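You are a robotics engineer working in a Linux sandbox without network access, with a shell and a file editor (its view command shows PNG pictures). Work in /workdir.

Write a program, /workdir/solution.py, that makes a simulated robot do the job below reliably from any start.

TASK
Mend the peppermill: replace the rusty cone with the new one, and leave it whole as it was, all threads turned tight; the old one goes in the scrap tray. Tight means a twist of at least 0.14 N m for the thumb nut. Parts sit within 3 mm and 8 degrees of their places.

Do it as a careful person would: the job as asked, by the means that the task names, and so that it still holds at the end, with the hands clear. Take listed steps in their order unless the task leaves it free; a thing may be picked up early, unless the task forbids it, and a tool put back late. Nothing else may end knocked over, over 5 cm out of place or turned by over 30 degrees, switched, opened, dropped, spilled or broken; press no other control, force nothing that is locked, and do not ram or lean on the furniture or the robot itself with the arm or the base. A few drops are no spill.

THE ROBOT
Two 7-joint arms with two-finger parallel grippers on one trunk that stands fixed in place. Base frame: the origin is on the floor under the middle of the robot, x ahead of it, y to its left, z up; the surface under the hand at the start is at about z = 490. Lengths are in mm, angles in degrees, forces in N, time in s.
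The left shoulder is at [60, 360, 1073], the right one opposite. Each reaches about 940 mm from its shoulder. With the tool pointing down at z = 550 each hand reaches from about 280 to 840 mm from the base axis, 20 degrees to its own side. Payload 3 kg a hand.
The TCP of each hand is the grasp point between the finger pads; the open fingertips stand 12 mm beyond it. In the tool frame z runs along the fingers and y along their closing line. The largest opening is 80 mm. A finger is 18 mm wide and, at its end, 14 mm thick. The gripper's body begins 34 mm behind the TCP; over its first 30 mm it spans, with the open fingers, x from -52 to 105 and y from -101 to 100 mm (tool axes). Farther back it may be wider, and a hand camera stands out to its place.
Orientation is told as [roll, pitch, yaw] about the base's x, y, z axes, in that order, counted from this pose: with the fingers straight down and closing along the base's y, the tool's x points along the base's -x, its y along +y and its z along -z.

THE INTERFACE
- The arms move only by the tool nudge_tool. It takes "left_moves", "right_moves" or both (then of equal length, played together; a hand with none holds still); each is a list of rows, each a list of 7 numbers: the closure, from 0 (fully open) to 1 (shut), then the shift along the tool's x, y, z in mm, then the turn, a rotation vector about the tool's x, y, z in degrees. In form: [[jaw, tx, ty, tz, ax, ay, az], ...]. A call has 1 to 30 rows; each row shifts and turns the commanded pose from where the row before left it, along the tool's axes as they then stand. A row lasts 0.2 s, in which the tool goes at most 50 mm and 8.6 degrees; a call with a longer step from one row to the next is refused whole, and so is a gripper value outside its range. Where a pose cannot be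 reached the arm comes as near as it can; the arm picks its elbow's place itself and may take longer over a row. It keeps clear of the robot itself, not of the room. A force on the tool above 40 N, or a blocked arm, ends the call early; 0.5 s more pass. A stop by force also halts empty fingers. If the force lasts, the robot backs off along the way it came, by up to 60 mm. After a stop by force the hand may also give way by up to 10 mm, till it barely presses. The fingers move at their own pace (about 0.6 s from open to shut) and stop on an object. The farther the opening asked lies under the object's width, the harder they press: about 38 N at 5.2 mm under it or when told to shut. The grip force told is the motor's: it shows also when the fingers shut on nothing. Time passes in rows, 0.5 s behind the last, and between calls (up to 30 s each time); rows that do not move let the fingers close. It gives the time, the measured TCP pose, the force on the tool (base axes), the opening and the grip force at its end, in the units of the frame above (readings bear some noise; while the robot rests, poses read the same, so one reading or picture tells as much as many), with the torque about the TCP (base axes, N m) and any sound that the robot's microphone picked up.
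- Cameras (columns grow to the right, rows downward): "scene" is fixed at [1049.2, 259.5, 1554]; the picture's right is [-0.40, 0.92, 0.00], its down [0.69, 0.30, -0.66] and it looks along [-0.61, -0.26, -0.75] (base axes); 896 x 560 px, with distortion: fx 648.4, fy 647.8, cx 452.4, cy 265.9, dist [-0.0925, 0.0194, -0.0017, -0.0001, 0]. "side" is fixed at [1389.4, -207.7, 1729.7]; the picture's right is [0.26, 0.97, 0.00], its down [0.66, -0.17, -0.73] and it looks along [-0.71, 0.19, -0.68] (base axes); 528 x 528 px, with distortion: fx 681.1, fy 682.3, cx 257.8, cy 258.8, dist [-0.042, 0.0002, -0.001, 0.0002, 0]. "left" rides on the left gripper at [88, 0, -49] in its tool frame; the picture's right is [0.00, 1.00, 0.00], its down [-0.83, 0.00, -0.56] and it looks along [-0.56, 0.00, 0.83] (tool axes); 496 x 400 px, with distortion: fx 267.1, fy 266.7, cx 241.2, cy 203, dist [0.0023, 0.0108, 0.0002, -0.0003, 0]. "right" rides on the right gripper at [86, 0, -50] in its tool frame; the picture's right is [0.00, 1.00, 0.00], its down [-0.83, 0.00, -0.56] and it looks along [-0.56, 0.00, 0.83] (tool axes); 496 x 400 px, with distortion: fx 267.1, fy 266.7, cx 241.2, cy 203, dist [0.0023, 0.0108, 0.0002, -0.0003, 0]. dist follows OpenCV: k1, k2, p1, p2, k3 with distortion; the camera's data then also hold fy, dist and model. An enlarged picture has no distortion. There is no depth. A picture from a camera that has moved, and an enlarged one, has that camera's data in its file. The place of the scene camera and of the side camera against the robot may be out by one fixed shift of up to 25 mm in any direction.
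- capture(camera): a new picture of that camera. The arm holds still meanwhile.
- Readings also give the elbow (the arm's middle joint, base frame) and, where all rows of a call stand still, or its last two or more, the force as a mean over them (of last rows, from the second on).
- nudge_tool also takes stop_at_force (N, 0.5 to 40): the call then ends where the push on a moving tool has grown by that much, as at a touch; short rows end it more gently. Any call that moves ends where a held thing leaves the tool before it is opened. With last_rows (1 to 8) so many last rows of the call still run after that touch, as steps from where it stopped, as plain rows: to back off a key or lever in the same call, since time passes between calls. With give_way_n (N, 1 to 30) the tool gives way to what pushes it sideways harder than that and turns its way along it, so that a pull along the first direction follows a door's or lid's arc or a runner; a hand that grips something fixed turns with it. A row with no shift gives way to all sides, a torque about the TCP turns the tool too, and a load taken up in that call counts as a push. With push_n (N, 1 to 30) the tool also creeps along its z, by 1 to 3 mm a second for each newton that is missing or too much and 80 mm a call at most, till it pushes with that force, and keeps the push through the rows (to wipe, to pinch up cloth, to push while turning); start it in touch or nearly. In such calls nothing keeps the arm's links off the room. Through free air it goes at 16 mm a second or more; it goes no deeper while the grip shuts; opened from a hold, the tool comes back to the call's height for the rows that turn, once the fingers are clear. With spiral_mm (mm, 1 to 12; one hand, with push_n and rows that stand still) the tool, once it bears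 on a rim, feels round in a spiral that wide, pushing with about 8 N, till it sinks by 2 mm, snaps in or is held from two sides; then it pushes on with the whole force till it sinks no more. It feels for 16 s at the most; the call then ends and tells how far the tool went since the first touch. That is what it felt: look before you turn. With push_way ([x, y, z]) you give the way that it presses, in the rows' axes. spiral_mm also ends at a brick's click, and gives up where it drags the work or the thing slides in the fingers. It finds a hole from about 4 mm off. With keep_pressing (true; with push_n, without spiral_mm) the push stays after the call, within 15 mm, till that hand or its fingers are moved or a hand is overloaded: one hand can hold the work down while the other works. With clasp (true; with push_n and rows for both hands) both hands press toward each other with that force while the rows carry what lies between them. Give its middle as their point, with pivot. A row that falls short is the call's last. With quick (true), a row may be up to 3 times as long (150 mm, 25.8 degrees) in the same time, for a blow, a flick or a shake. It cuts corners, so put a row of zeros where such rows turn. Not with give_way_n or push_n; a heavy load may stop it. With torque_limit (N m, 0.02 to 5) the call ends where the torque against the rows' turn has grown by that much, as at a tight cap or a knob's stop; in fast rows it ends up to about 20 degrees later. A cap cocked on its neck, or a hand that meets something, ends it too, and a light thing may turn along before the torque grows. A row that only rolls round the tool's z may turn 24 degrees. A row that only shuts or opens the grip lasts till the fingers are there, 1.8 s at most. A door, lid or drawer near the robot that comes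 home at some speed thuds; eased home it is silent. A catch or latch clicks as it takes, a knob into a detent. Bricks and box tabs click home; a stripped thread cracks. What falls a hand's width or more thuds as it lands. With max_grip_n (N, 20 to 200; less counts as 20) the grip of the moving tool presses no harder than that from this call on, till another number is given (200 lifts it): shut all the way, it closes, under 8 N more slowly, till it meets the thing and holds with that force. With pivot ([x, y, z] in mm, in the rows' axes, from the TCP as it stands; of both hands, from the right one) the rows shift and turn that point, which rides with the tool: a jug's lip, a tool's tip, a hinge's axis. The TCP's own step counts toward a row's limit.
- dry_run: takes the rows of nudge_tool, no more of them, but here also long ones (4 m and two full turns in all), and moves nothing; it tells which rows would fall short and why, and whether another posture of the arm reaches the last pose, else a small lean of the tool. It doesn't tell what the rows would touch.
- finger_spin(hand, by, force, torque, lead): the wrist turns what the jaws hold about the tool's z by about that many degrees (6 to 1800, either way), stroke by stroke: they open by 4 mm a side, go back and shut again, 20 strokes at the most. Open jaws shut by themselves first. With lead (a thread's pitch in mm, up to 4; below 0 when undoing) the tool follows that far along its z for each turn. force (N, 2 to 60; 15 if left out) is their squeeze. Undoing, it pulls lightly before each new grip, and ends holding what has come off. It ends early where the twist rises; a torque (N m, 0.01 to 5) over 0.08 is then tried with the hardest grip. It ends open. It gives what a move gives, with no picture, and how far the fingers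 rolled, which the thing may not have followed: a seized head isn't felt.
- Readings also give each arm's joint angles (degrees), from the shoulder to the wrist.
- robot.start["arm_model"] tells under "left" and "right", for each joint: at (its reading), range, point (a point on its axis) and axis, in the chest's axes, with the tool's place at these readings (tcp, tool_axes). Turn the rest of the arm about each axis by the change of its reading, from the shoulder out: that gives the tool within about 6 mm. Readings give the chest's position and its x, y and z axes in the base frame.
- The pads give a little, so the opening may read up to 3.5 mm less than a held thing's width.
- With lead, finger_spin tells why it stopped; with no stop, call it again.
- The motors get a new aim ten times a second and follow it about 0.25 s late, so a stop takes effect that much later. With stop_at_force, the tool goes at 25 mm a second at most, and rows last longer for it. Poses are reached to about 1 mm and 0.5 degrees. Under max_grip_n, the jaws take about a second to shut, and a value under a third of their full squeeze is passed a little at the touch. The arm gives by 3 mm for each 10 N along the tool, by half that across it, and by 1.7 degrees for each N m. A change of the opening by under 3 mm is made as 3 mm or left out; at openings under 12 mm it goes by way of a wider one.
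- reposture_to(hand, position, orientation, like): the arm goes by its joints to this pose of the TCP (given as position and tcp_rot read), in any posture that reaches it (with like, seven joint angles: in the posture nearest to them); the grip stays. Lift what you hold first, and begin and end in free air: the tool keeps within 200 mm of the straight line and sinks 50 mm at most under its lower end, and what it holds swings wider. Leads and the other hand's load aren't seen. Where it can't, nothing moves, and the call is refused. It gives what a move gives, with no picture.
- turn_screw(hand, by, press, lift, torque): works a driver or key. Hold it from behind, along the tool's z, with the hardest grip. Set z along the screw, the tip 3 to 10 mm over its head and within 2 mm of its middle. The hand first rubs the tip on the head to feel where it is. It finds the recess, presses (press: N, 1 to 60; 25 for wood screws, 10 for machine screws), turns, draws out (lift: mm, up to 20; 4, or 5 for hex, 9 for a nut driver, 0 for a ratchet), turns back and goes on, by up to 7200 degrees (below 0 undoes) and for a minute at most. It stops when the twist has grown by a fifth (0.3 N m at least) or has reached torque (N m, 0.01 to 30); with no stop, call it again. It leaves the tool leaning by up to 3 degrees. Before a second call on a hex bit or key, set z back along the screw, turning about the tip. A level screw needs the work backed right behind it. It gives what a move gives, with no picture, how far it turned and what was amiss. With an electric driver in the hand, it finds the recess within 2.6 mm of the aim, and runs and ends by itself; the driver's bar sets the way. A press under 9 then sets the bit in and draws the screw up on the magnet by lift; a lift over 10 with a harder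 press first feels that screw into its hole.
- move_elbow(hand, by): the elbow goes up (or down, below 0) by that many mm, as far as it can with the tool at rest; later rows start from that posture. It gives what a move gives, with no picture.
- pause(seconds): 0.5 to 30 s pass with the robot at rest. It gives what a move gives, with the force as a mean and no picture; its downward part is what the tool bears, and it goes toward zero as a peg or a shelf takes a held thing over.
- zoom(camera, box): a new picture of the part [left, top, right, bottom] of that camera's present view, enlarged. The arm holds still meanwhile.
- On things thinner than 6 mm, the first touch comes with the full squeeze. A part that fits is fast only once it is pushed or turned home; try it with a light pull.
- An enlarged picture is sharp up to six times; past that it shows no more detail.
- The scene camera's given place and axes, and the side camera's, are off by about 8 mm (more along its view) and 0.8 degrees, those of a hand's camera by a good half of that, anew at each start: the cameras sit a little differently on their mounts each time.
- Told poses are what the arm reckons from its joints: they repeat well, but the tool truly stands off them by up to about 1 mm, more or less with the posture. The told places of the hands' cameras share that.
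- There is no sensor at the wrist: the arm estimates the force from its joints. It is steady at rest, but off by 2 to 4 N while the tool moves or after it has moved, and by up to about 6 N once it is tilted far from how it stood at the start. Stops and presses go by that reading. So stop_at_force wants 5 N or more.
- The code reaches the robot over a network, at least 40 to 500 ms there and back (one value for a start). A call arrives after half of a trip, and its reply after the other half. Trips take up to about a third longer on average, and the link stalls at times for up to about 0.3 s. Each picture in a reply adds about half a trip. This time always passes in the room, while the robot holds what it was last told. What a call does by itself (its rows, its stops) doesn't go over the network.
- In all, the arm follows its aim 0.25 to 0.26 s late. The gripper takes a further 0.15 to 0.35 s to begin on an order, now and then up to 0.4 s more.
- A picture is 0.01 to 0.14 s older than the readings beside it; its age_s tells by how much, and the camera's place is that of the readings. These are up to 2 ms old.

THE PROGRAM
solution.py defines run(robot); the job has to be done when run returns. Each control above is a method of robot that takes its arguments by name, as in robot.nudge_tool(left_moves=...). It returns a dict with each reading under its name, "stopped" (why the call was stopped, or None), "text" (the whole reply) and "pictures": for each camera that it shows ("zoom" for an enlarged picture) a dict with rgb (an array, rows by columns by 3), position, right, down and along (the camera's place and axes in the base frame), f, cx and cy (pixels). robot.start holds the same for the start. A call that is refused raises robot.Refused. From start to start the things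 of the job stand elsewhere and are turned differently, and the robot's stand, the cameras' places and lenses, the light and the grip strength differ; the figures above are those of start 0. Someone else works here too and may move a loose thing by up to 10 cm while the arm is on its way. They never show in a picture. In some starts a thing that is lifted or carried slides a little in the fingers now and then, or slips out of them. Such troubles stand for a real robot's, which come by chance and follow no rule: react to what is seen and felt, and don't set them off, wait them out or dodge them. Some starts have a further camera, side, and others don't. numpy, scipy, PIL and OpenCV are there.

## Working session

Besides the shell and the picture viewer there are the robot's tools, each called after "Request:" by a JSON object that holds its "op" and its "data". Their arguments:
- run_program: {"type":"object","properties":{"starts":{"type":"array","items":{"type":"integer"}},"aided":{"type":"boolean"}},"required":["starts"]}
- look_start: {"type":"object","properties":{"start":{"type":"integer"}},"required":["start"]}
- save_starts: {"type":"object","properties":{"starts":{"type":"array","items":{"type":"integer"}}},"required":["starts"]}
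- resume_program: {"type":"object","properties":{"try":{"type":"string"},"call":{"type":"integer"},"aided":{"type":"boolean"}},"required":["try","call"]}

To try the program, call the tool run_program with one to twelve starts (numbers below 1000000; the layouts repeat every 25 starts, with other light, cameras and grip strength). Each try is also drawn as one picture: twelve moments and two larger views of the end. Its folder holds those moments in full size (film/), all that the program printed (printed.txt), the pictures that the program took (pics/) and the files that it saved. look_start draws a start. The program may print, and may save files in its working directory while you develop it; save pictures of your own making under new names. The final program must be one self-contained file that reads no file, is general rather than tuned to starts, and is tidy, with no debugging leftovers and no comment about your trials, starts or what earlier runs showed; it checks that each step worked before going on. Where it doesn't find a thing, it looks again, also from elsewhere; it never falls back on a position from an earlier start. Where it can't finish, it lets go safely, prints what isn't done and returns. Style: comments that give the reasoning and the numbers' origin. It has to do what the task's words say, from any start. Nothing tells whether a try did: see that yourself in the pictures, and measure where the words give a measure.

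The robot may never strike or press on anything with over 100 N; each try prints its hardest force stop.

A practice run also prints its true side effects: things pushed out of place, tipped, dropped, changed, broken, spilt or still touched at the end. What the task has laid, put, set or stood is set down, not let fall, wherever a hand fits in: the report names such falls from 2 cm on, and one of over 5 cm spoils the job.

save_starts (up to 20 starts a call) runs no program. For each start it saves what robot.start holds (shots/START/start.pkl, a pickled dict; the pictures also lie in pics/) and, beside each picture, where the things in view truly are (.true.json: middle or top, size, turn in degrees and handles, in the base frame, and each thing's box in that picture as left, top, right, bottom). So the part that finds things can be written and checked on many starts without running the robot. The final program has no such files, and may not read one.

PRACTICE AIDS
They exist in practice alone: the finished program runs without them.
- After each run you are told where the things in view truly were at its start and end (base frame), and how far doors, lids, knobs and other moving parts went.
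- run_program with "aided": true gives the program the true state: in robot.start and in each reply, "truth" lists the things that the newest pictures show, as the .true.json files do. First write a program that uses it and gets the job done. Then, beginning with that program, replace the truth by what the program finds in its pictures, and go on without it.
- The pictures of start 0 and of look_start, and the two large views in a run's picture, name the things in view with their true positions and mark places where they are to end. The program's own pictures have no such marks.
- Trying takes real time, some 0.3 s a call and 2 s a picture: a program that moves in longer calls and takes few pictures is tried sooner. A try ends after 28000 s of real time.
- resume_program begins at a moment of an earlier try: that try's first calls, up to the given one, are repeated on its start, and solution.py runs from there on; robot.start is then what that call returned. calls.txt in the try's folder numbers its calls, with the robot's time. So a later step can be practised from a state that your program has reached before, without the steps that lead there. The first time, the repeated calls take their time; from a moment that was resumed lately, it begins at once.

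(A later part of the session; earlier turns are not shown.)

```bash
cd /workdir && cat src/d_arm.py src/e_eyes.py
```

```text
# ------------------------------------------------------------------------------------------ arm

DOWN = np.diag([-1.0, 1.0, -1.0, 1.0])   # the tool at roll, pitch and yaw zero


def tool(position, yaw, lean=(0.0, 0.0)):
    """A tool pose: fingers down, turned by yaw, then leaned by a level rotation vector."""
    return shift(*position) @ turn(*lean) @ turn(z=yaw) @ DOWN


class Arm:
    """One arm. Rows count from the commanded pose, so that is kept here as aim."""

    def __init__(self, robot, side):
        self.robot, self.side = robot, side
        self.shoulder = np.array([60.0, 360.0 if side == 'left' else -360.0, 1073.0])
        low, high = robot.start['arm_model'][side]['range'][6]
        self.roll_middle, self.roll_half = (low + high) / 2, (high - low) / 2
        self.read(robot.start)
        self.aim = self.pose
        self.asked = min(self.opening, 80.0)

    def read(self, reply):
        angles = reply[f'{self.side}_tcp_rot']
        self.pose = shift(*reply[f'{self.side}_position'])
        self.pose[:3, :3] = Rotation.from_euler('xyz', angles, degrees=True).as_matrix()
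        self.pose = self.pose @ DOWN
        self.opening = reply[f'{self.side}_opening']
        self.force = np.array(reply[f'{self.side}_wrist_force'])
        self.torque = np.array(reply[f'{self.side}_wrist_torque'])

    def middle_yaw(self, position):
        """The yaw at which the last joint is in the middle of its range."""
        return bearing(position - self.shoulder) + self.roll_middle

    def coordinates(self, pose):
        """Position, yaw and lean of a pose, with the yaw counted as the last joint runs."""
        axis = np.cross([0, 0, -1], pose[:3, 2])
        lean = axis[:2] / max(np.linalg.norm(axis), 1e-9) * tilt(pose @ DOWN)
        middle = self.middle_yaw(pose[:3, 3])
        yaw = bearing((turn(*-lean) @ pose @ DOWN)[:3, 0])
        return np.array([*pose[:3, 3], middle + wrap(yaw - middle), *lean])

    def slack(self, pose):
        """How far a pose lies within reach.

        By the arm's model the wrist is 210 mm behind the TCP and 88 mm off the tool's axis, and
        the stretched arm carries it 719 mm from the shoulder.
        """
        behind = pose[:3, 3] - 210 * pose[:3, 2] - self.shoulder
        along = behind @ pose[:3, 2]
        return 719 - math.hypot(along, math.sqrt(behind @ behind - along**2) - 88)

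    def reaches(self, pose):
        off = abs(self.coordinates(pose)[3] - self.middle_yaw(pose[:3, 3]))
        return self.slack(pose) > 0 and off < self.roll_half - 12

    def within_reach(self, pose, margin=12.0):
        """The pose, drawn in level toward the shoulder as far as needed."""
        while self.slack(pose) < margin and apart(pose, shift(*self.shoulder)) > 300:
            inward = (self.shoulder - pose[:3, 3])[:2]
            pose = shift(*(2 * inward / np.linalg.norm(inward))) @ pose
        return pose

    def play(self, poses, **options):
        """Run one row to each pose. Returns why the arm stopped short, or None."""
        for first in range(0, len(poses), 30):
            rows = []
            for pose in poses[first:first + 30]:
                step = inv(self.aim) @ pose
                angles = Rotation.from_matrix(step[:3, :3]).as_rotvec(degrees=True)
                rows.append([1 - self.asked / 80, *step[:3, 3].tolist(), *angles.tolist()])
                self.aim = pose
            reply = self.robot.nudge_tool(**{f'{self.side}_moves': rows}, **options)
            self.read(reply)
            if reply['stopped'] or 'push_n' in options:
                self.aim = self.pose
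            if reply['stopped']:
                return reply['stopped']
        return None

    def line(self, start, goal, step=45.0, angle=8.0):
        """Poses from start to goal, with a shorter step at each end for a gentle start and stop."""
        a, b = self.coordinates(start), self.coordinates(goal)
        swing = abs(b[3] - a[3]) + np.linalg.norm(b[4:] - a[4:])
        count = math.ceil(max(np.linalg.norm(b[:3] - a[:3]) / step, swing / angle, 1e-6))
        shares = np.append((np.arange(count) + 0.5) / count, 1.0)
        return [tool(c[:3], c[3], c[4:]) for c in a + shares[:, None] * (b - a)]

    def move(self, *goals):
        """Go through free air, resting at each goal so that the lagging arm cuts no corner."""
        poses = []
        for start, goal in zip((self.aim, *goals), goals):
            if not np.allclose(start, goal, atol=0.01):
                poses += self.line(start, goal) + [goal]
        stopped = self.play(poses + [goals[-1]])
        # One reading may be a millimetre short of settled, but their mean is the true aim.
        aim, reading = self.coordinates(self.aim), self.coordinates(self.pose)
        c = aim + (reading - aim) * (0.2 if np.abs(reading - aim).max() < 3 else 1.0)
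        self.aim = tool(c[:3], c[3], c[4:])
        return stopped

    def feel(self, goal, force=6.0, speed=25.0):
        """Go slowly toward the goal until the push grows by force. Returns why it stopped."""
        poses = self.line(self.aim, goal, step=speed * 0.2, angle=2.0)
        stopped = self.play(poses, stop_at_force=force)
        way = goal[:3, 3] - poses[0][:3, 3]
        if stopped and np.linalg.norm(way) > 0.1:
            # The aim now lies on the line, as far along as the tool got.
            left = (goal[:3, 3] - self.pose[:3, 3]) @ way / (way @ way)
            self.aim = shift(*(-left * way)) @ goal
        return stopped

    def grip(self, opening):
        """Set the fingers in a call of its own: they begin late, and must be done before a move."""
        self.asked = opening
        self.play([self.aim])


# ------------------------------------------------------------------------- seeing and getting about

FOUND = 0.45   # the share of a model's edges that has to show for a thing to count as found
GLIMPSED = 0.3   # the same between the fingers, where the picture's edge cuts off a part of it
LOOK_HEIGHT = RIM + 120.0   # the TCP over the mill's foot for a look: any held part clears the tip


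class Bench:
    """What is known of the things on the table, and the looks and paths that go with it."""

    def __init__(self, robot):
        self.robot = robot
        self.arm = Arm(robot, 'left')
        self.lens = View(robot.start['pictures']['left'])
        self.mount = inv(self.arm.pose) @ self.lens.told
        self.error = np.eye(4)
        self.mill = self.board = None
        self.stack = {}    # the parts on the spindle, each with its pose in the mill's frame
        self.loose = {}    # the things on the table, each with its pose
        self.lost = {}     # the things that have to be looked for, each with its last known place
        self.searches = 0
        self.held = None   # the part in the fingers
        self.hold = None   # its pose in the tool frame
        self.grip_width = 0.0
        self.nut_bias = None   # how much too high the pictures show the nut
        self.bare = None   # gives the distance from points to the edge of the bare table top
        self.spots = []    # where a part may be laid

    def place(self, part):
        return self.mill @ self.stack[part]

    def things(self, but=()):
        """Shape and pose of everything that stands on the table or sits on the spindle."""
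        known = [(part.shape, self.place(part)) for part in self.stack if part not in but]
        known += [(thing.shape, pose) for thing, pose in self.loose.items() if thing not in but]
        return known + [(shape, pose) for shape, pose in ((MILL, self.mill), (BOARD, self.board))
                        if pose is not None and shape not in but]

    def table(self):
        return self.mill[2, 3] - BOARD_THICKNESS

    def clearance(self, pose, opening, load=True):
        """The least gap between the hand at this pose, with its load, and anything else."""
        points = [PALM.points] + [block.surface(6.0) for block in finger_blocks(opening)]
        if self.held and load:
            points.append(apply(self.hold, self.held.shape.points))
        points = apply(pose, np.vstack(points))
        return min([points[:, 2].min() - self.table()]
                   + [shape.gap(apply(inv(at), points)).min() for shape, at in self.things()])

    def move(self, *goals):
        self.heed(self.arm.move(*goals))

    def heed(self, stopped):
        """After a move that had to run to its end."""
        self.check_fingers()
        if stopped:
            raise Setback(f'the arm was stopped: {stopped}')

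    def check_fingers(self):
        if self.held and self.arm.opening < self.grip_width - 4:
            part, self.held = self.held, None
            self.lost[part] = self.arm.pose[:3, 3]
            raise Setback(f'the {part.name} slipped out of the fingers')

    def travel(self, goal):
        """Up, across and down. It crosses as low as is safe, so that a slip would fall little."""
        ends = (self.arm.aim, goal)
        opening = max(self.arm.opening, self.arm.asked)
        lowest = max(pose[2, 3] for pose in ends)
        for height in np.arange(lowest, max(lowest, self.mill[2, 3] + 280) + 1, 15):
            a, b = (self.arm.within_reach(shift(z=height - pose[2, 3]) @ pose, 0) for pose in ends)
            if all(self.clearance(pose, opening) > 10 for pose in self.arm.line(a, b, step=20)):
                break
        self.move(a, b, goal)

    def look(self, points, margin, but=()):
        """An enlarged picture that shows these points and margin mm around them."""
        local = apply(inv(self.arm.pose @ self.mount @ self.error), points)
        pixels = self.lens.pixels(local)
        extra = margin * self.lens.focal[0] / max(local[:, 2].mean(), 50.0)
        low = np.clip(pixels.min(axis=0) - extra, 0, self.lens.limit)
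        high = np.clip(pixels.max(axis=0) + extra, 0, self.lens.limit)
        # The box keeps the picture's proportions, and more than six times shows nothing new.
        half = self.lens.limit / 2 * np.clip(((high - low) / self.lens.limit).max(), 1 / 6, 1)
        middle = np.clip((low + high) / 2, half, self.lens.limit - half)
        box = np.round([*(middle - half), *(middle + half)]).astype(int).tolist()
        view = View(self.robot.zoom(camera='left', box=box)['pictures']['zoom'], self.error)
        view.screens = [(Shape(4.0, *finger_blocks(self.arm.opening)), self.arm.pose)]
        view.screens += [(shape, pose) for shape, pose in self.things(but) if shape is not BOARD]
        if self.held and self.held not in but:
            view.screens.append((self.held.shape, self.arm.pose @ self.hold))
        return view

    def vantage(self, point, height, swing=0.0):
        """A tool pose from which the camera, 88 mm behind the TCP, sees the point well."""
        yaw = bearing(point - self.arm.shoulder) + swing
        return self.arm.within_reach(tool(point + [0, 0, height], yaw))

    # ----- the mill

    def spot_mill(self, view, height=None):
        """The mill's pose from its blue bowl and its edges; its yaw is good up to quarter turns."""
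        best = (0.0, None)
        eye = view.pose[:3, 3]
        for rim in blue_bowls(view):
            if height is None:
                stretches = np.arange(0.86, 1.07, 0.02)
            else:
                stretches = [(height + RIM - eye[2]) / (rim[2] - eye[2])]
            poses = [shift(*(eye + (rim - eye) * stretch)) @ shift(z=-RIM) @ turn(z=yaw)
                     for stretch in stretches for yaw in range(0, 90, 5)]
            spread = [5, 5, 10 if height is None else 0.3, 0.1, 0.1, 5]
            best = max(best, locate(view, MILL, poses, 9, spread, tries=5), key=lambda hit: hit[0])
        return best[1] if best[0] > 0.35 else None

    def first_sight(self):
        """Find the mill from high up: where the cameras first showed blue, else all over."""
        height = self.arm.pose[2, 3]
        guesses = [rim for picture in self.robot.start['pictures'].values()
                   for rim in blue_bowls(View(picture))[:1]]
        for x, y, *_ in guesses + [(x, y) for x in (700, 500) for y in (150, -100, 400)]:
            self.move(self.arm.within_reach(tool((x - 60, y, height), 0)))
            picture = self.robot.capture(camera='left')['pictures']['left']
            for rim in blue_bowls(View(picture)):
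                view = self.look([rim - [0, 0, 20]], 115)
                pose = self.spot_mill(view)
                if pose is not None:
                    return view, pose
        raise Failure('the mill was not found')

    def calibrate(self):
        """Find the mill and, together with it, how the camera truly sits on the hand.

        The camera may be 12 mm off its told place, and a bore leaves a play of 0.4 mm. Views of
        the mill from three sides show the level part of that error and the camera's turn; the
        finger pads show the part along the fingers.
        """
        view, pose = self.first_sight()
        self.mill = pose
        views, poses = [view], [pose]
        for swing in (0, 130, -130):
            over = self.mill[:3, 3] + [0, 0, LOOK_HEIGHT + 15]
            self.travel(self.arm.within_reach(tool(over, self.arm.middle_yaw(over) + swing)))
            view = self.look(self.mill_top(), 25, but=[MILL])
            pose = self.spot_mill(view)
            if pose is None or apart(pose, self.mill) > 35:
                raise Setback('the mill was not where it had been seen')
            views.append(view)
            poses.append(pose)

        # A first guess: the shift of the camera that makes the views agree on the mill's place.
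        rows = [np.c_[np.eye(3), -view.told[:3, :3]] for view in views] + [np.eye(6)[3:] / 20]
        guess = np.linalg.lstsq(np.vstack(rows), np.concatenate([p[:3, 3] for p in poses]
                                                                + [np.zeros(3)]), rcond=None)[0]
        mill, error = shift(*guess[:3]) @ turn(z=bearing(pose[:3, 0])), shift(*guess[3:])
        sights = [(view, MILL) for view in views]
        spread = [8, 8, 8, 0.7, 0.7, 0.7, 8, 8, 8, 0.02, 0.02, 3]

        def place(x):
            camera = inv(varied(error, x[:6]))
            return [camera @ (inv(view.told) @ varied(mill, x[6:]) if shape is MILL
                              else inv(self.mount)) for view, shape in sights]

        x, _ = fit(sights, place, spread, (4, 3, 2, 1, 0.6))
        mill, error = varied(mill, x[6:]), varied(error, x[:6])

        self.error = error
        self.travel(self.arm.within_reach(tool(over, self.arm.middle_yaw(over))))
        rises = []
        for opening in (20.0, 40.0):
            self.arm.grip(opening)
            pads = fingers(self.arm.opening)
            view = self.look(apply(self.arm.pose, pads.points), 14)
            view.screens = []
            starts = [shift(z=dz) @ self.arm.pose for dz in np.arange(-14, 14.1, 0.5)]
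            share, pose = locate(view, pads, starts, 1.5, [1, 1, 3, 0.1, 0.1, 0.1])
            if share < FOUND:
                raise Setback('the finger pads were not seen')
            rises.append(pose[2, 3] - self.arm.pose[2, 3])
            sights.append((view, pads))
        # Pads that seem too high mean a camera, and with it a mill, that lie lower.
        lower = shift(z=-np.mean(rises))
        mill, error = lower @ mill, inv(view.told) @ lower @ view.told @ error
        x, share = fit(sights, place, spread)
        if share < FOUND:
            raise Setback('the views of the mill disagree')
        self.mill, self.error = self.level(varied(mill, x[6:])), varied(error, x[:6])

    @staticmethod
    def level(pose):
        return shift(*pose[:3, 3]) @ turn(z=bearing(pose[:3, 0]))

    def mill_top(self):
        return apply(self.mill, [(x, y, 85) for x in (-64, 64) for y in (-64, 64)]
                     + [(0, 0, SPINDLE_TIP + 14)])

    def see_mill(self):
        """Renew the mill's pose from where the hand is. Returns the picture."""
        view = self.look(self.mill_top(), 3, but=[MILL])
        poses = [self.mill @ turn(z=yaw) for yaw in (0, -4, 4, -8, 8, -12, 12)]
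        share, pose = locate(view, MILL, poses, 5, [3, 3, 0.3, 0.05, 0.05, 5], tries=2)
        if share < FOUND:
            self.find_mill_again()
            raise Setback('the mill had been moved')
        self.mill = self.level(pose)
        return view

    def find_mill_again(self):
        self.move(self.arm.within_reach(shift(z=self.mill[2, 3] + 300 - self.arm.aim[2, 3])
                                        @ self.arm.aim))
        for swing in (0, -100, 70):
            self.travel(self.vantage(self.mill[:3, 3], 330, swing))
            view = self.look([self.mill[:3, 3] + [0, 0, RIM]], 200, but=[MILL, *self.stack])
            pose = self.spot_mill(view, self.mill[2, 3])
            if pose is not None:
                old = bearing(self.mill[:3, 0])
                self.mill = shift(*pose[:3, 3]) @ turn(z=old + wrap(bearing(pose[:3, 0]) - old, 90))
                return
        raise Failure('the mill was not found again')

    def see_on_spindle(self, view, part, yaws, rises):
        """The best fit of a part on the spindle: share of edges found, pose in the mill's frame."""
        screens = view.screens
        view.screens = [s for s in screens if s[0] not in (part.shape, MILL)] + [(MILL, self.mill)]
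        poses = [self.mill @ shift(z=part.seat + rise) @ turn(z=yaw)
                 for yaw in yaws for rise in rises]
        # A loose crank sags by some degrees, the other parts stay level.
        lean = 2.5 if part is crank else 0.5
        share, pose = locate(view, part.shape, poses, 0.3, [0.2, 0.2, 1, lean, lean, 4])
        view.screens = screens
        local = inv(self.mill) @ pose
        return share, shift(z=local[2, 3]) @ turn(z=bearing(local[:3, 0]))

    def see_nut(self):
        """Renew the mill's pose and the nut's height on it. Returns its rise over the seat."""
        share, pose = self.see_on_spindle(self.see_mill(), nut, [0], np.arange(-1, 10, 0.4))
        if share < GLIMPSED:
            if self.rise() > THREAD - 2:   # so far up, it may have fallen off
                self.lost[nut] = self.mill[:3, 3]
                del self.stack[nut]
            raise Setback('the thumb nut was not seen on the spindle')
        if self.nut_bias is None:   # at the first look it is still tight on its seat
            self.nut_bias = pose[2, 3] - nut.seat
        self.stack[nut] = shift(z=-self.nut_bias) @ pose
        return self.rise()

    def rise(self):
        return self.stack[nut][2, 3] - nut.seat

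    def see_crank(self):
        """Renew the crank's yaw. The nut or a finger may hide its arm, so try other sides."""
        sweep = apply(self.mill, [(x, y, crank.seat + 20) for x in (-75, 75) for y in (-75, 75)])
        for swing in (None, 100, -60):
            if swing:
                self.travel(self.vantage(self.mill[:3, 3], LOOK_HEIGHT + 15, swing))
            view = self.look(sweep, 0, but=[crank])
            share, pose = self.see_on_spindle(view, crank, range(0, 360, 3), [0])
            if share > FOUND:
                self.stack[crank] = shift(z=crank.seat) @ turn(z=bearing(pose[:3, 0]))
                return
        raise Setback('the crank was not seen on the spindle')

    def see_hold(self):
        """Renew the held part's pose. Between the pads it can slide, and swing about their line."""
        part, pose = self.held, self.arm.pose @ self.hold
        points = part.shape.points[np.hypot(*part.shape.points[:, :2].T) < 60]
        view = self.look(apply(pose, points), 8, but=[part])
        axes = self.arm.pose[:3, [2, 0, 1]]
        share, seen = refine(view, part.shape, pose, [0.5, 0.5, 0.5, 2, 0.5, 1], axes)
        poses = [self.arm.pose @ turn(y=swing) @ self.hold for swing in range(-18, 19, 3)]
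        other, slid = locate(view, part.shape, poses, 7, [3, 3, 0.5, 2, 0.5, 4], axes)
        if other > share + 0.05:
            share, seen = other, slid
        if share < GLIMPSED:
            raise Setback(f'the {part.name} was not seen in the fingers')
        self.hold = inv(self.arm.pose) @ seen

    # ----- the table

    def survey(self):
        """Find the green board, and map the bare table top between it and the robot."""
        x, y, top = self.mill[:3, 3]
        self.travel(tool((x - 230, y + 40, top + 380), 0))
        view = View(self.robot.capture(camera='left')['pictures']['left'], self.error)
        cell, origin = 4.0, np.array([x - 400, y - 480])
        grid = origin + cell * np.stack(np.meshgrid(np.arange(190), np.arange(240)), -1)

        def colours(height):
            return np.log(view.colours(np.dstack([grid, 0 * grid[..., 0] + height])) + 4)

        red, green, blue = np.moveaxis(colours(top), -1, 0)
        mask = ((green - red > 0.15) & (green - blue > -0.1)).astype(np.uint8)
        patches = cv2.findContours(cv2.morphologyEx(mask, cv2.MORPH_OPEN, np.ones((3, 3))),
                                   cv2.RETR_EXTERNAL, cv2.CHAIN_APPROX_NONE)[0]
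        patches = [patch for patch in patches if cv2.contourArea(patch) * cell**2 > 4000]
        if not patches:
            raise Setback('the board was not seen')
        middle, sides, yaw = cv2.minAreaRect(np.vstack(patches))
        self.board = (shift(*(origin + cell * np.array(middle)), self.table())
                      @ turn(z=yaw if sides[0] > sides[1] else yaw + 90))

        # Bare wood is what looks like the strip just around the board; its grooves are narrow.
        colour = cv2.medianBlur(colours(self.table()), 5)
        gap = BOARD.gap(apply(inv(self.board), np.dstack([grid, 0 * red + top - 1])))
        unlike = colour - np.median(colour[(gap > 20) & (gap < 60)], axis=0)
        wood = ((abs(unlike[..., 0] - unlike[..., 1]) < 0.12) & (abs(unlike[..., 1]) < 0.4)
                & (abs(unlike[..., 1] - unlike[..., 2]) < 0.25) & (gap > 0))
        room = cell * cv2.distanceTransform(np.pad(wood, 1).astype(np.uint8), cv2.DIST_L2, 3)
        self.bare = lambda points: map_coordinates(
            room, ((points[:, :2] - origin) / cell + 1).T[::-1], order=1)
        # The robot's side of the mill comes first: a part that rolls off there stays in reach.
        self.spots = sorted(grid[::4, ::4][room[1:-1:4, 1:-1:4] > 40],
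                            key=lambda spot: np.linalg.norm(spot - [x - 150, y + 40]))

    # ----- loose things

    def floors(self, thing, point):
        """The heights on which a thing may rest near a point that is good to about 20 mm."""
        edge = BOARD.pieces[0].outside(apply(inv(self.board), point))
        heights = [height for height, there in ((self.mill[2, 3], edge < 30),
                                                (self.table(), edge > -20)) if there]
        if thing is not tray and self.over_tray(point):
            return [self.loose[tray][2, 3] + TRAY_FLOOR]
        return heights

    def over_tray(self, point):
        return tray in self.loose and TRAY_INSIDE.outside(apply(inv(self.loose[tray]), point)) < 0

    def see_close(self, thing, pose, half):
        """The thing's pose within half mm of this one, from an enlarged picture, or None."""
        rest, period = thing.rest(pose)
        view = self.look(apply(pose, thing.shape.points), half, but=[thing])
        yaw = bearing((pose @ inv(rest))[:3, 0])
        poses = [shift(*pose[:2, 3], floor) @ turn(z=yaw + swing) @ rest
                 for floor in self.floors(thing, apply(pose, thing.shape.middle))
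                 for swing in (np.arange(-16, 17, 4) if period else [0])]
        lean = 3.0 if period else 0.3
        share, pose = locate(view, thing.shape, poses, half, [5, 5, 0.5, lean, lean, 5])
        return pose if share > FOUND and view.in_sight(thing.shape, pose) > 0.5 else None

    def see_lying(self, thing, point):
        """The thing's pose if it lies at about this point, turned any way; else None."""
        shape = thing.shape
        view = self.look([point], 2 * shape.size + 5, but=[thing])
        hits = [(FOUND, None)]
        for rest, period in thing.rests:
            centred = shift(*-apply(rest, shape.middle)[:2]) @ rest
            poses = [shift(*point[:2], floor) @ turn(z=yaw) @ centred
                     for floor in self.floors(thing, point)
                     for yaw in np.arange(0, period or 1, 300 / shape.size)]
            lean = 3.0 if period else 0.3
            share, pose = locate(view, shape, poses, shape.size, [5, 5, 1, lean, lean, 8], tries=4)
            points = apply(pose, shape.points)
            if view.in_sight(shape, pose) > 0.6 and all(
                    other.gap(apply(inv(at), points)).min() > -3
                    for other, at in self.things(but=[BOARD])):
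                hits.append((share, pose))
        pose = max(hits, key=lambda hit: hit[0])[1]
        return None if pose is None else self.see_close(thing, pose, 4)

    def search(self, thing, around):
        """Look for a thing near a point from two sides, then farther out."""
        self.searches += 1
        if self.searches > 12:
            raise Failure(f'the {thing.name} keeps getting lost')
        self.loose.pop(thing, None)
        self.lost[thing] = around
        outer = [(0, 250), (0, -250), (-220, 0), (200, 0), (-220, 300), (-220, -300)]
        for offset, swing in itertools.product([(0, 0)] + outer, (0, -130)):
            middle = np.array([*(around[:2] + offset), self.mill[2, 3]])
            if not 300 < apart(shift(*middle), shift(*self.arm.shoulder)) < 1000:
                continue
            self.travel(self.vantage(middle, 300, swing))
            points, strength = oddities(self.look([middle], 1000), thing.shape.size, middle[2] + 8)
            distance = np.linalg.norm(points - middle, axis=1)
            order = np.argsort(-np.minimum(strength, 0.8) / (100 + distance))
            for point in points[order][distance[order] < 270][:10]:
                pose = self.see_lying(thing, point)
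                if pose is not None:
                    self.loose[thing] = pose
                    del self.lost[thing]
                    return
        raise Failure(f'the {thing.name} was not found')

    def find_lost(self, part):
        """A part that slipped may have slid back down the spindle, or lie on the table."""
        last = self.lost[part]
        self.arm.grip(40.0)
        if apart(shift(*last), self.mill) < 100:
            self.travel(self.vantage(self.mill[:3, 3], LOOK_HEIGHT))
            self.see_mill()
            sweep = np.vstack([apply(self.mill @ shift(z=part.seat) @ turn(z=yaw), part.shape.points)
                               for yaw in range(0, 360, 90)])
            yaws = range(0, part.period, 3) if part in (crank, bridge) else [0]
            share, pose = self.see_on_spindle(self.look(sweep, 10), part, yaws,
                                              [0] if part is crank else range(10))
            if share > FOUND:
                self.stack[part] = pose
                del self.lost[part]
                return
        self.search(part, last)
```

```bash
cd /workdir && sed -n 1,330p src/f_job.py
```

```text
# ------------------------------------------------------------------------------------- handling

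HOVER = 55.0     # the TCP's height over a grip for the last look
ROOM = 14.0      # how much wider than a part the fingers open to take it or let it go
STROKE = 300.0   # the last joint runs through 328 degrees


def opening_for(part, pose, grasp):
    return part.span(inv(grasp) @ pose)[1] + ROOM


def leaned_grasp(part, pose, point, yaw, lean):
    """A grasp at a point of a part, with the fingertips a millimetre or more over its floor.

    Above zero, lean tips the hand away from its camera. Over a table there is room for that from
    -21 to 39 degrees.
    """
    x, y, z = apply(pose, point)
    floor, a = apply(pose, part.shape.points)[:, 2].min(), math.radians(abs(lean))
    z = max(z, floor + 12 * math.cos(a) + 9 * math.sin(a) + 1.2)
    return shift(x, y, z) @ turn(z=yaw) @ turn(y=lean) @ DOWN


class Handler(Bench):
    """Taking parts and putting them down. After a Setback each step goes on from what is so."""

    def __init__(self, robot):
        super().__init__(robot)
        self.other = Arm(robot, 'right')
        self.yaws = {}   # how each part sat on the spindle at first

    def insist(self, step, *arguments):
        for _ in range(6):
            try:
                return step(*arguments)
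            except Setback as setback:
                print(f'Trying again: {setback}.')
        raise Failure('six attempts failed')

    # ----- choosing a grasp

    def grasps(self, part, pose, yaw=None):
        """Tool poses that hold an upright part, those nearest to this yaw of the tool first."""
        yaw = self.arm.coordinates(self.arm.aim)[3] if yaw is None else yaw
        for lean in (0, 10, -10, 20, -20) if part.shape is CONE else (0,):
            poses = [pose @ shift(z=part.grip) @ turn(z=skew) @ turn(y=lean) @ DOWN
                     for skew in part.skews]
            if part is not crank:
                poses.sort(key=lambda grasp: abs(self.arm.coordinates(grasp)[3] - yaw))
            yield from poses

    def over_spindle(self, part, grasp):
        """From a grasp of the seated part, the pose in which its foot is 5 mm over the tip."""
        return shift(z=SPINDLE_TIP + 5 - part.seat) @ grasp

    def seating(self, part, hold, exact=False):
        """The tool pose that seats a part held like this, turned as it was if that can be."""
        for yaw in sorted(range(0, 1 if exact else 360, part.period), key=lambda a: abs(wrap(a))):
            pose = self.mill @ shift(z=part.seat) @ turn(z=self.yaws[part] + yaw) @ inv(hold)
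            if self.arm.reaches(pose) and self.arm.reaches(self.over_spindle(part, pose)):
                return pose
        return None

    def fits(self, grasp, opening):
        """Whether the arm reaches a grasp and can come straight down to it."""
        return all(self.arm.reaches(pose) and self.clearance(pose, opening, load=False) > 0.3
                   for pose in (shift(z=rise) @ grasp for rise in (0, 25, HOVER)))

    def useful_grasps(self, part, pose):
        """Grasps on the table from which a part can be seated, stood up or turned over."""
        if tilt(pose) < 45:
            # The nut is taken with the hand wound up for its first turn.
            wound = self.arm.middle_yaw(self.mill[:3, 3]) + STROKE / 2
            grasps = self.grasps(part, pose, wound if part is nut else None)
        elif tilt(pose) > 135:
            floor = apply(pose, part.shape.points)[:, 2].min()
            grasps = self.grasps(part, shift(*pose[:2, 3], floor) @ turn(z=bearing(pose[:3, 0])))
        else:   # on its side: the hand leans toward the part's top as far as it can
            point, top = part.handles[0][0], bearing(pose[:3, 2])
            grasps = (leaned_grasp(part, pose, point, top + swing, lean)
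                      for swing, lean in ((0, 39), (180, -21), (0, 35), (180, -17), (0, 31)))
        return (grasp for grasp in grasps if self.fits(grasp, opening_for(part, pose, grasp)))

    def rescue_grasps(self, part, pose):
        """Grasps that only serve to fetch a part from beside the mill or from far out."""
        for lean, (point, axis) in itertools.product((0, 10, -10, 20, -20, 30, 39), part.handles):
            along = pose[:3, axis]
            for swing in range(0, 360, 15 if abs(along[2]) > 0.7 else 180):
                grasp = leaned_grasp(part, pose, point, bearing(along) + swing, lean)
                if self.fits(grasp, opening_for(part, pose, grasp)):
                    yield grasp

    def choose_grasp(self, part, pose):
        """A useful grasp or None; if it can be, one from which the part is seated as it sat."""
        grasps = self.useful_grasps(part, pose)
        if tilt(pose) < 45 and part in (bridge, wheel, crank):
            return min(grasps, default=None, key=lambda grasp: [
                self.seating(part, inv(grasp) @ pose, exact) is None for exact in (True, False)])
        return next(grasps, None)

    # ----- taking

    def close_on(self, part, pose, grasp):
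        """Come down around the part, shut the fingers and check that they hold it."""
        opening = self.arm.asked
        self.move(shift(z=28) @ grasp)
        if self.arm.feel(grasp, 7.0):
            self.move(shift(z=HOVER) @ grasp)
            raise Setback(f'the fingers met something at the {part.name}')
        self.arm.play([grasp] * 2)
        self.arm.grip(0.0)
        if abs(self.arm.opening - (opening - ROOM)) > 2.5:
            self.arm.grip(opening)
            self.move(shift(z=HOVER) @ grasp)
            raise Setback(f'the fingers did not close on the {part.name}')
        self.note_hold(part, pose)

    def note_hold(self, part, pose):
        self.stack.pop(part, None)
        self.loose.pop(part, None)
        self.held, self.hold, self.grip_width = part, inv(self.arm.pose) @ pose, self.arm.opening
        self.hold[1, 3] -= part.span(self.hold)[0]   # the pads draw it onto their middle plane

    def askew(self):
        """The angle between the held part's axis and the hand's."""
        return tilt(self.hold @ DOWN)

    def take_off(self, part):
        """Lift a part off the spindle."""
        for _ in range(2):
            pose = self.place(part)
            grasp = next((g for g in self.grasps(part, pose) if self.arm.reaches(g)
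                          and self.arm.reaches(self.over_spindle(part, g))), None)
            if grasp is None:
                raise Failure(f'the {part.name} is out of reach')
            self.arm.asked = opening_for(part, pose, grasp)
            self.travel(self.arm.within_reach(shift(z=LOOK_HEIGHT - part.seat - part.grip) @ grasp))
            self.see_mill()
            if part is crank:
                self.see_crank()
            change = self.place(part) @ inv(pose)
            if abs(bearing(change[:3, 0])) < 10:
                break
        self.close_on(part, self.place(part), change @ grasp)
        self.heed(self.arm.feel(self.over_spindle(part, self.arm.aim), 10.0))

    def pick_up(self, part):
        """Take a part from the table. One that lies awkwardly is first laid in a better place."""
        for _ in range(6):
            if part in self.lost:
                self.search(part, self.lost[part])
            pose = self.loose[part]
            useful = self.choose_grasp(part, pose)
            grasp = next(self.rescue_grasps(part, pose), None) if useful is None else useful
            if grasp is None:
                raise Failure(f'the hand cannot get at the {part.name}')
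            self.arm.asked = opening_for(part, pose, grasp)
            self.travel(shift(z=HOVER) @ grasp)
            seen = self.see_close(part, pose, 12)
            if seen is None:
                self.lost[part] = pose[:3, 3]
                continue
            self.loose[part] = seen
            if apart(seen, pose) < 4 and abs(bearing((seen @ inv(pose))[:3, 0])) < 5:
                self.close_on(part, seen, seen @ inv(pose) @ grasp)
                self.move(shift(z=25) @ self.arm.aim)
                if useful is not None:
                    return
                self.insist(self.unload)
        raise Setback(f'the {part.name} did not stay where it was seen')

    # ----- putting down

    def lower(self, goal, speed=10.0):
        """Go down till the load meets something. Returns how far over the goal that was."""
        stopped = self.arm.feel(shift(z=-6) @ goal, 6.0, speed)
        self.check_fingers()
        return self.arm.pose[2, 3] - goal[2, 3] if stopped else -math.inf

    def let_go(self):
        self.held = None
        self.arm.grip(self.grip_width + ROOM)
        self.move(self.arm.within_reach(shift(z=HOVER) @ self.arm.aim, 0))

    def free_place(self, part, rest):
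        """Where to lay the held part like this, with room to take it again.

        Returns the tool's pose for that, and the pose in which the part will settle.
        """
        now = bearing((self.arm.aim @ self.hold @ inv(rest))[:3, 0])
        others = self.things(but=[BOARD])
        for spot, swing in itertools.product(self.spots, (0, 45, -45, 90, -90, 135, -135, 180)):
            place = shift(*spot, self.table()) @ turn(z=now + swing)
            points, goal = apply(place @ rest, part.shape.points), place @ rest @ inv(self.hold)
            # If the part has slid up between the fingers, their tips meet the table first.
            tips = apply(goal, [(x, y, 12) for x in (-9, 9) for y in (-40, 40)])[:, 2].min()
            goal = shift(z=max(self.table() + 1 - tips, 0)) @ goal
            settled = place @ part.rest(rest)[0]
            if (self.bare(points).min() > 25 and self.arm.slack(goal) > 40
                    and all(shape.gap(apply(inv(at), points)).min() > 50 for shape, at in others)
                    and self.fits(goal, self.grip_width + ROOM)
                    and self.clearance(shift(z=15) @ goal, 60, load=False) > 12
                    and next(self.useful_grasps(part, settled), None) is not None):
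                return goal, settled
        raise Failure(f'there is no room for the {part.name}')

    def set_on_table(self, part, rest=UPRIGHT):
        """Set the held part down on bare table near the mill."""
        goal, settled = self.free_place(part, rest)
        # The last 50 mm are felt for, in case something has been put there.
        self.travel(shift(z=50) @ goal)
        stopped = self.arm.feel(shift(z=10) @ goal, 6.0)
        self.check_fingers()
        if stopped or abs(self.lower(goal)) > 5.9:
            self.spots = [spot for spot in self.spots if apart(shift(*spot), settled) > 40]
            self.move(shift(z=30) @ self.arm.aim)
            raise Setback(f'the {part.name} did not meet the table where it should')
        self.loose[part] = settled
        self.let_go()

    def unload(self):
        """Free the hand of what it holds, laying that down the way up that it is."""
        if self.held:
            self.set_on_table(self.held, self.held.rest(self.arm.aim @ self.hold)[0])

    # ----- parts that have fallen over

    def stand_up(self, part):
        """Swing the hand over and set the part on the edge of its foot; let go, it rocks upright.

        A cone's weight lies 13 mm over a foot of 17 mm radius, so it does so from up to 51 degrees;
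        the other parts are about as steady.
        """
        axis = np.cross(inv(self.hold)[:3, 2], [0, 0, -1])
        for lean in range(20, 43, 3):
            pose = turn(*(lean * axis / np.linalg.norm(axis)))
            pose = shift(z=-apply(pose, part.shape.points)[:, 2].min()) @ pose
            if self.clearance(shift(-2000, 0, self.table()) @ pose @ inv(self.hold), 40,
                              load=False) > 0.5:
                break
        self.set_on_table(part, pose)

    def turn_over(self, part):
        """Pass an upside-down part to the right hand, which takes it from its top side."""
        left, right, home = self.arm, self.other, self.other.aim
        middle = np.array([self.mill[0, 3] - 230, 0, self.table() + 190])
        self.travel(tool(middle, 0))
        self.move(tool(middle, 0, (-90, 0)))
        self.see_hold()
        pose = left.pose @ self.hold
        # The right fingers go crosswise to the left ones on the nut, beside them on the bridge.
        if part is bridge:
            grasp = tool(apply(pose, [0, 0, 11]) - [36, 0, 0], 0, (90, 0))
        else:
            grasp = tool(apply(pose, [0, 0, part.grip]), -90, (90, 0))
        right.asked = opening_for(part, pose, grasp)
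        try:
            if right.move(grasp @ shift(z=-120), grasp @ shift(z=-35)) or right.feel(grasp, 7.0):
                right.move(grasp @ shift(z=-120))
                raise Setback('the hands met')
            right.grip(0.0)
            self.held = None
            left.grip(self.grip_width + ROOM)
            left.move(left.aim @ shift(z=-60), tool(middle + [0, 430, 100], 0))
            self.arm = right
            self.note_hold(part, pose)
            self.grip_width = part.span(self.hold)[1]
            self.move(tool(middle, 0))
            self.insist(self.unload)
        finally:
            self.arm = left
            right.move(shift(z=max(middle[2] - right.aim[2, 3], 0)) @ right.aim, home)


# ------------------------------------------------------------------------------------------ job

TIGHT = 0.14   # N m


class Mender(Handler):
    """The steps of the job."""

    def __init__(self, robot):
        super().__init__(robot)
        self.home = self.arm.aim
        self.idle_torques = []   # what the arm reads about the spindle with nothing in its fingers

    def take_stock(self):
        """Note how bridge and crank stand, and find the board, the tray and the new cone."""
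        self.stack = {part: shift(z=part.seat) for part in (old_cone, wheel, nut)}
        _, pose = self.see_on_spindle(self.see_mill(), bridge, (0, 90), [0])
        self.mill = self.mill @ turn(z=90 * round(bearing(pose[:3, 0]) / 90))
        self.stack[bridge] = shift(z=bridge.seat)
        self.see_crank()
        self.yaws = {part: bearing(pose[:3, 0]) for part, pose in self.stack.items()}
        self.survey()
        self.search(tray, self.mill[:3, 3] + [0, -150, 0])
        self.search(new_cone, self.mill[:3, 3] + [0, 150, 0])

    def take(self, part):
        """Get a part into the fingers, upright, from wherever it is."""
        for _ in range(6):
            if part in self.lost:
                self.find_lost(part)
            if part in self.loose:
                self.pick_up(part)
            elif part is nut and part in self.stack:
                self.unscrew()
            elif part in self.stack:
                self.take_off(part)
            if self.askew() < 25:
                return
            self.see_hold()
            (self.stand_up if self.askew() < 135 else self.turn_over)(part)
        raise Failure(f'the {part.name} cannot be set upright')

    def park(self, part):
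        self.take(part)
        self.see_hold()
        self.set_on_table(part)

    def scrap(self):
        """See to it that the rusty cone is in the tray."""
        if old_cone in self.lost:
            self.find_lost(old_cone)
        if old_cone in self.loose and self.over_tray(apply(self.loose[old_cone], CONE.middle)):
            return
        self.take(old_cone)
```

```bash
cd /workdir && sed -n 330,620p src/f_job.py
```

```text
        self.take(old_cone)
        for _ in range(4):
            if tray in self.lost:
                self.search(tray, self.lost[tray])
            self.travel(self.arm.within_reach(shift(z=90) @ self.tray_goal(), 0))
            seen = self.see_close(tray, self.loose[tray], 15)
            if seen is not None:
                self.loose[tray] = seen
                self.see_hold()
                return self.set_in_tray()
            self.search(tray, self.loose[tray][:3, 3])
        raise Setback('the tray did not stay where it was seen')

    def set_in_tray(self):
        goal = self.tray_goal()
        self.travel(shift(z=30) @ goal)
        stopped = self.arm.feel(shift(z=10) @ goal, 6.0)
        self.check_fingers()
        if stopped or abs(self.lower(goal)) > 5.9:
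            self.move(shift(z=40) @ self.arm.aim)
            raise Setback('the rusty cone did not meet the floor of the tray')
        pose = shift(*(self.arm.pose @ self.hold)[:2, 3], self.loose[tray][2, 3] + TRAY_FLOOR)
        self.let_go()
        seen = self.see_close(old_cone, pose, 12)
        if seen is None:
            self.lost[old_cone] = pose[:3, 3]
            raise Setback('the rusty cone was not seen in the tray')
        self.loose[old_cone] = seen

    def tray_goal(self):
        """The tool pose that stands the held cone in the tray, as near its middle as can be."""
        middle = self.loose[tray] @ shift(z=TRAY_FLOOR)
        outward = bearing(middle[:3, 3] - self.arm.shoulder)
        now = bearing((self.arm.aim @ self.hold)[:3, 0])
        # The floor of 83 x 103 mm leaves the skirt 25 and 35 mm to each side.
        places = list(itertools.product((0, 15, -15), (0, 25, -25)))
        for lean, place in itertools.product((0, 8, 16), places):
            foot = apply(middle, [*place, 16.7 * math.sin(math.radians(lean))])
            for way, swing in itertools.product((0, 40, -40) if lean else (0,),
                                                sorted(range(-180, 180, 20), key=abs)):
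                goal = (shift(*foot) @ turn(z=outward + way) @ turn(y=-lean)
                        @ turn(z=now + swing - outward - way) @ inv(self.hold))
                if self.arm.slack(goal) > 8 and self.fits(goal, self.grip_width + ROOM):
                    return goal
        raise Failure('the hand cannot get at the tray')

    def put_on(self, part):
        """Thread a part onto the spindle and lower it to its seat."""
        self.take(part)
        if part is new_cone:   # it is round, so it goes in turned as it is
            self.yaws[part] = bearing((inv(self.mill) @ self.arm.aim @ self.hold)[:3, 0])
        over = self.over_spindle(part, self.aim_at_seat(part))
        self.travel(self.arm.within_reach(shift(z=8) @ over, 0))
        self.see_mill()
        self.see_hold()
        goal = self.aim_at_seat(part)
        over = self.over_spindle(part, goal)
        self.move(over)
        self.arm.play([self.arm.aim] * 3)
        # The arm is good to a millimetre and a bore has 0.3 mm of play. The chamfers make up the
        # rest: the arm gives 1 mm sideways to 7 N, which takes about twice that push on them.
        stopped = self.arm.feel(shift(z=-13) @ over, 14.0, 10.0)
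        stopped = stopped or self.arm.feel(shift(z=5) @ goal, 9.0)
        self.check_fingers()
        rise = self.arm.pose[2, 3] - goal[2, 3] if stopped else self.lower(goal)
        if rise > 2.5 or rise < -6:
            self.heed(self.arm.feel(over, 10.0))
            raise Setback(f'the {part.name} did not go down to its seat')
        yaw = bearing((inv(self.mill) @ goal @ self.hold)[:3, 0])
        self.stack[part] = shift(z=part.seat) @ turn(z=yaw)
        self.let_go()

    def aim_at_seat(self, part):
        goal = self.seating(part, self.hold)
        if goal is None:
            raise Failure(f'the {part.name} cannot be brought to its seat')
        return goal

    # ----- the nut

    def around_nut(self, rise, swing):
        """The tool on the spindle's axis, swung from the middle of the last joint's range."""
        point = self.mill[:3, 3] + [0, 0, nut.seat + nut.grip + rise]
        return tool(point, self.arm.middle_yaw(point) + swing)

    def roll(self, angle, rise=0.0, **options):
        """Turn the hand about its own axis, rising evenly; above zero undoes the nut."""
        count = max(math.ceil(abs(angle) / 23), 1)
        return self.arm.play([shift(z=rise * share) @ self.arm.aim @ turn(z=-angle * share)
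                              for share in np.arange(1, count + 1) / count], **options)

    def twist(self, angle, extra=0.0):
        """Turn the nut, following its thread. A jam ends the turn before it can drag the mill."""
        lead = angle / 360 * PITCH
        self.stack[nut] = shift(z=lead) @ self.stack[nut]
        return self.roll(angle, lead + extra, torque_limit=0.45 if angle > 0 else 0.3)

    def grip_nut(self, swing):
        """Wind the open hand to swing, renew the nut's rise, and shut the fingers on it."""
        self.arm.grip(NUT_WIDTH + ROOM)
        if apart(self.arm.aim, self.mill) > 3 or self.arm.aim[2, 3] > self.place(nut)[2, 3] + 30:
            self.travel(self.arm.within_reach(self.around_nut(70, swing)))
            self.see_mill()
            self.move(self.around_nut(30, swing))
            self.heed(self.arm.feel(self.around_nut(self.rise(), swing), 7.0))
        else:
            self.heed(self.roll(self.arm.coordinates(self.around_nut(0, swing))[3]
                                - self.arm.coordinates(self.arm.aim)[3]))
        self.move(self.around_nut(self.rise(), swing))
        self.idle_torques.append(self.arm.torque[2])
        self.move(self.around_nut(self.see_nut(), swing))
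        self.idle_torques.append(self.arm.torque[2])
        self.arm.grip(0.0)
        if abs(self.arm.opening - NUT_WIDTH) > 2.5:
            self.arm.grip(NUT_WIDTH + ROOM)
            raise Setback('the fingers did not close on the thumb nut')

    def unscrew(self):
        """Undo the nut stroke by stroke, and lift it off as soon as a light pull finds it free."""
        for _ in range(16):
            self.grip_nut(-STROKE / 2)
            hold = inv(self.arm.pose) @ self.place(nut)
            # Near the thread's end the hand runs ahead of it, to keep the free nut off the tip.
            ahead = 0.8 if self.rise() > THREAD - 2.5 else 0.0
            self.twist(STROKE, ahead)
            low = self.arm.aim
            if ahead and not self.arm.feel(shift(z=8) @ low, 6.0, 10.0):
                self.note_hold(nut, self.arm.pose @ hold)
                self.grip_width = NUT_WIDTH
                self.check_fingers()
                self.move(self.arm.within_reach(shift(z=5) @ self.arm.aim, 0))
                return
            if ahead:
                self.move(shift(z=-ahead) @ low)
        raise Failure('the thumb nut does not come off')

    def start_nut(self):
        """Set the nut on the spindle's tip and give it its first turn."""
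        self.take(nut)
        self.travel(self.arm.within_reach(self.around_nut(25, STROKE / 2), 0))
        self.see_mill()
        self.see_hold()
        turned = self.around_nut(0, STROKE / 2) @ self.hold
        axis = shift(*self.mill[:3, 3]) @ shift(z=SPINDLE_TIP) @ turn(z=bearing(turned[:3, 0]))
        goal = axis @ inv(self.hold)
        self.move(shift(z=5) @ goal)
        self.arm.play([self.arm.aim] * 3)
        if abs(self.lower(goal)) > 4:
            self.move(shift(z=20) @ goal)
            raise Setback('the thumb nut did not meet the spindle')
        # Another millimetre keeps it pressed on the tip with about 3 N.
        axis[2, 3] += self.arm.aim[2, 3] - goal[2, 3] - 1.0
        self.arm.play([axis @ shift(z=-angle / 360 * PITCH) @ turn(z=-angle) @ inv(self.hold)
                       for angle in np.linspace(0, STROKE, 39)[1:]], torque_limit=0.3)
        self.check_fingers()
        self.held, self.stack[nut] = None, shift(z=nut.seat + THREAD - 1)

    def screw_down(self):
        """Run the nut down to a third of a turn short of its seat."""
        if nut in self.lost:
            self.find_lost(nut)
        if nut not in self.stack:
            self.start_nut()
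        for _ in range(14):
            self.grip_nut(STROKE / 2)
            left = self.rise() / PITCH * 360
            if left < 170:
                break
            # As long as the thread may not have caught, the hand presses lightly.
            press = 1.0 if self.rise() > THREAD - 0.7 else 0.0
            if self.twist(-min(STROKE, left - 120), -press) and self.rise() < PITCH:
                break
        else:
            raise Failure('the thumb nut does not run down its thread')
        self.arm.grip(NUT_WIDTH + ROOM)

    def tighten(self):
        """Turn the nut on in small steps till the pads slip on it.

        They do so at 0.2 to 0.35 N m, which is tight and overdoes nothing. One reading is good to
        0.08 N m, hence the mean of eight, taken against the readings with open fingers.
        """
        self.grip_nut(STROKE / 2)
        # Pressed down by 2 mm, about 7 N, the mill holds more twist before it turns along.
        self.move(shift(z=-2) @ self.arm.aim)
        torques, yaw = [0.0] * 7, bearing(self.mill[:3, 0])
        for _ in range(int(STROKE / 10)):
            self.heed(self.roll(-10, -0.1))
            torques.append(self.arm.torque[2] - np.mean(self.idle_torques))
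            if torques[-1] > TIGHT / 2:
                self.see_mill()
            # The mill turns along only from 0.3 N m on, so that tells as much.
            tight = np.mean(torques[-8:]) > 1.15 * TIGHT or wrap(yaw - bearing(self.mill[:3, 0])) > 6
            if tight:
                break
        self.arm.grip(NUT_WIDTH + ROOM)
        self.move(shift(z=40) @ self.arm.aim)
        if not tight:
            raise Setback('the thumb nut is not tight')

    def crank_offset(self):
        """Look at the mill from above. Returns how far the crank is turned from how it was."""
        self.travel(self.vantage(self.mill[:3, 3], LOOK_HEIGHT + 15))
        self.see_mill()
        self.see_crank()
        return wrap(bearing(self.stack[crank][:3, 0]) - self.yaws[crank])

    def set_crank(self):
        """Nudge the crank back to how it was, with the fingers astride its arm."""
        for _ in range(3):
            offset = self.crank_offset()
            if abs(offset) < 2.5:
                return
            path = [self.mill @ turn(z=self.yaws[crank] + a) @ shift(35, 0, crank.seat + 14)
                    for a in np.linspace(offset, 0, 2 + int(abs(offset) / 4))]
            # Leaning the hand 6 degrees gains 20 mm of reach.
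            choices = [[pose @ turn(x=lean) @ turn(z=swing) @ DOWN for pose in path]
                       for lean in (0, 6, -6) for swing in (0, 180)]
            poses = next((poses for poses in choices if all(map(self.arm.reaches, poses))), None)
            if poses is None:
                return
            self.arm.asked = 28.0
            self.move(self.arm.within_reach(shift(z=60) @ poses[0], 0), shift(z=20) @ poses[0])
            self.heed(self.arm.feel(poses[0], 7.0))
            self.arm.grip(14.5)   # the arm is 12.7 mm wide
            self.heed(self.arm.play(poses + poses[-1:] * 2))
            self.arm.grip(28.0)
            self.move(self.arm.within_reach(shift(z=60) @ self.arm.aim, 0))

    def fasten(self):
        """Screw the nut on tight, with the crank where it was.

        The nut may take the crank along as it seats. The crank still turns under the tight nut,
        so it is then turned back, and the nut is tried once more.
        """
        self.insist(self.screw_down)
        for _ in range(3):
            self.insist(self.tighten)
            if abs(self.insist(self.crank_offset)) < 4:
                return
            self.insist(self.set_crank)
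        raise Failure('the crank does not stay in its place')

    # ----- the whole

    def plan(self):
        """The steps in their order, each as its wording, its method and the method's arguments."""
        return [('find the mill', self.calibrate),
                ('find the tray and the new cone', self.take_stock),
                *((f'take off the {part.name}', self.park, part)
                  for part in (nut, crank, wheel, bridge)),
                ('put the rusty cone in the tray', self.scrap),
                *((f'put on the {part.name}', self.put_on, part)
                  for part in (new_cone, bridge, wheel, crank)),
                ('screw the thumb nut on tight', self.fasten)]

    def withdraw(self):
        """Lay down what is still held, and take the open hand up and back to where it began."""
        with contextlib.suppress(Failure):
            self.insist(self.unload)
        if self.held:   # there is no free place, so it is set on whatever is below
            self.arm.feel(shift(z=self.table() - self.arm.aim[2, 3]) @ self.arm.aim)
        self.arm.grip(min(self.arm.opening + ROOM, 80.0))
        rise = max(self.home[2, 3] - self.arm.aim[2, 3], 0)
        self.arm.move(shift(z=min(rise, HOVER)) @ self.arm.aim,
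                      self.arm.within_reach(shift(z=rise) @ self.arm.aim), self.home)


def run(robot):
    mender = Mender(robot)
    steps = mender.plan()
    try:
        mender.other.move(shift(-100, -230, 0) @ mender.other.aim)   # out of the left arm's way
        while steps:
            mender.insist(*steps[0][1:])
            del steps[0]
        print('The mill is mended.')
    except (Failure, robot.Refused) as reason:
        print(f'Stopped: {reason}. Not done: {", ".join(step[0] for step in steps)}.')
    with contextlib.suppress(robot.Refused):
        mender.withdraw()
```

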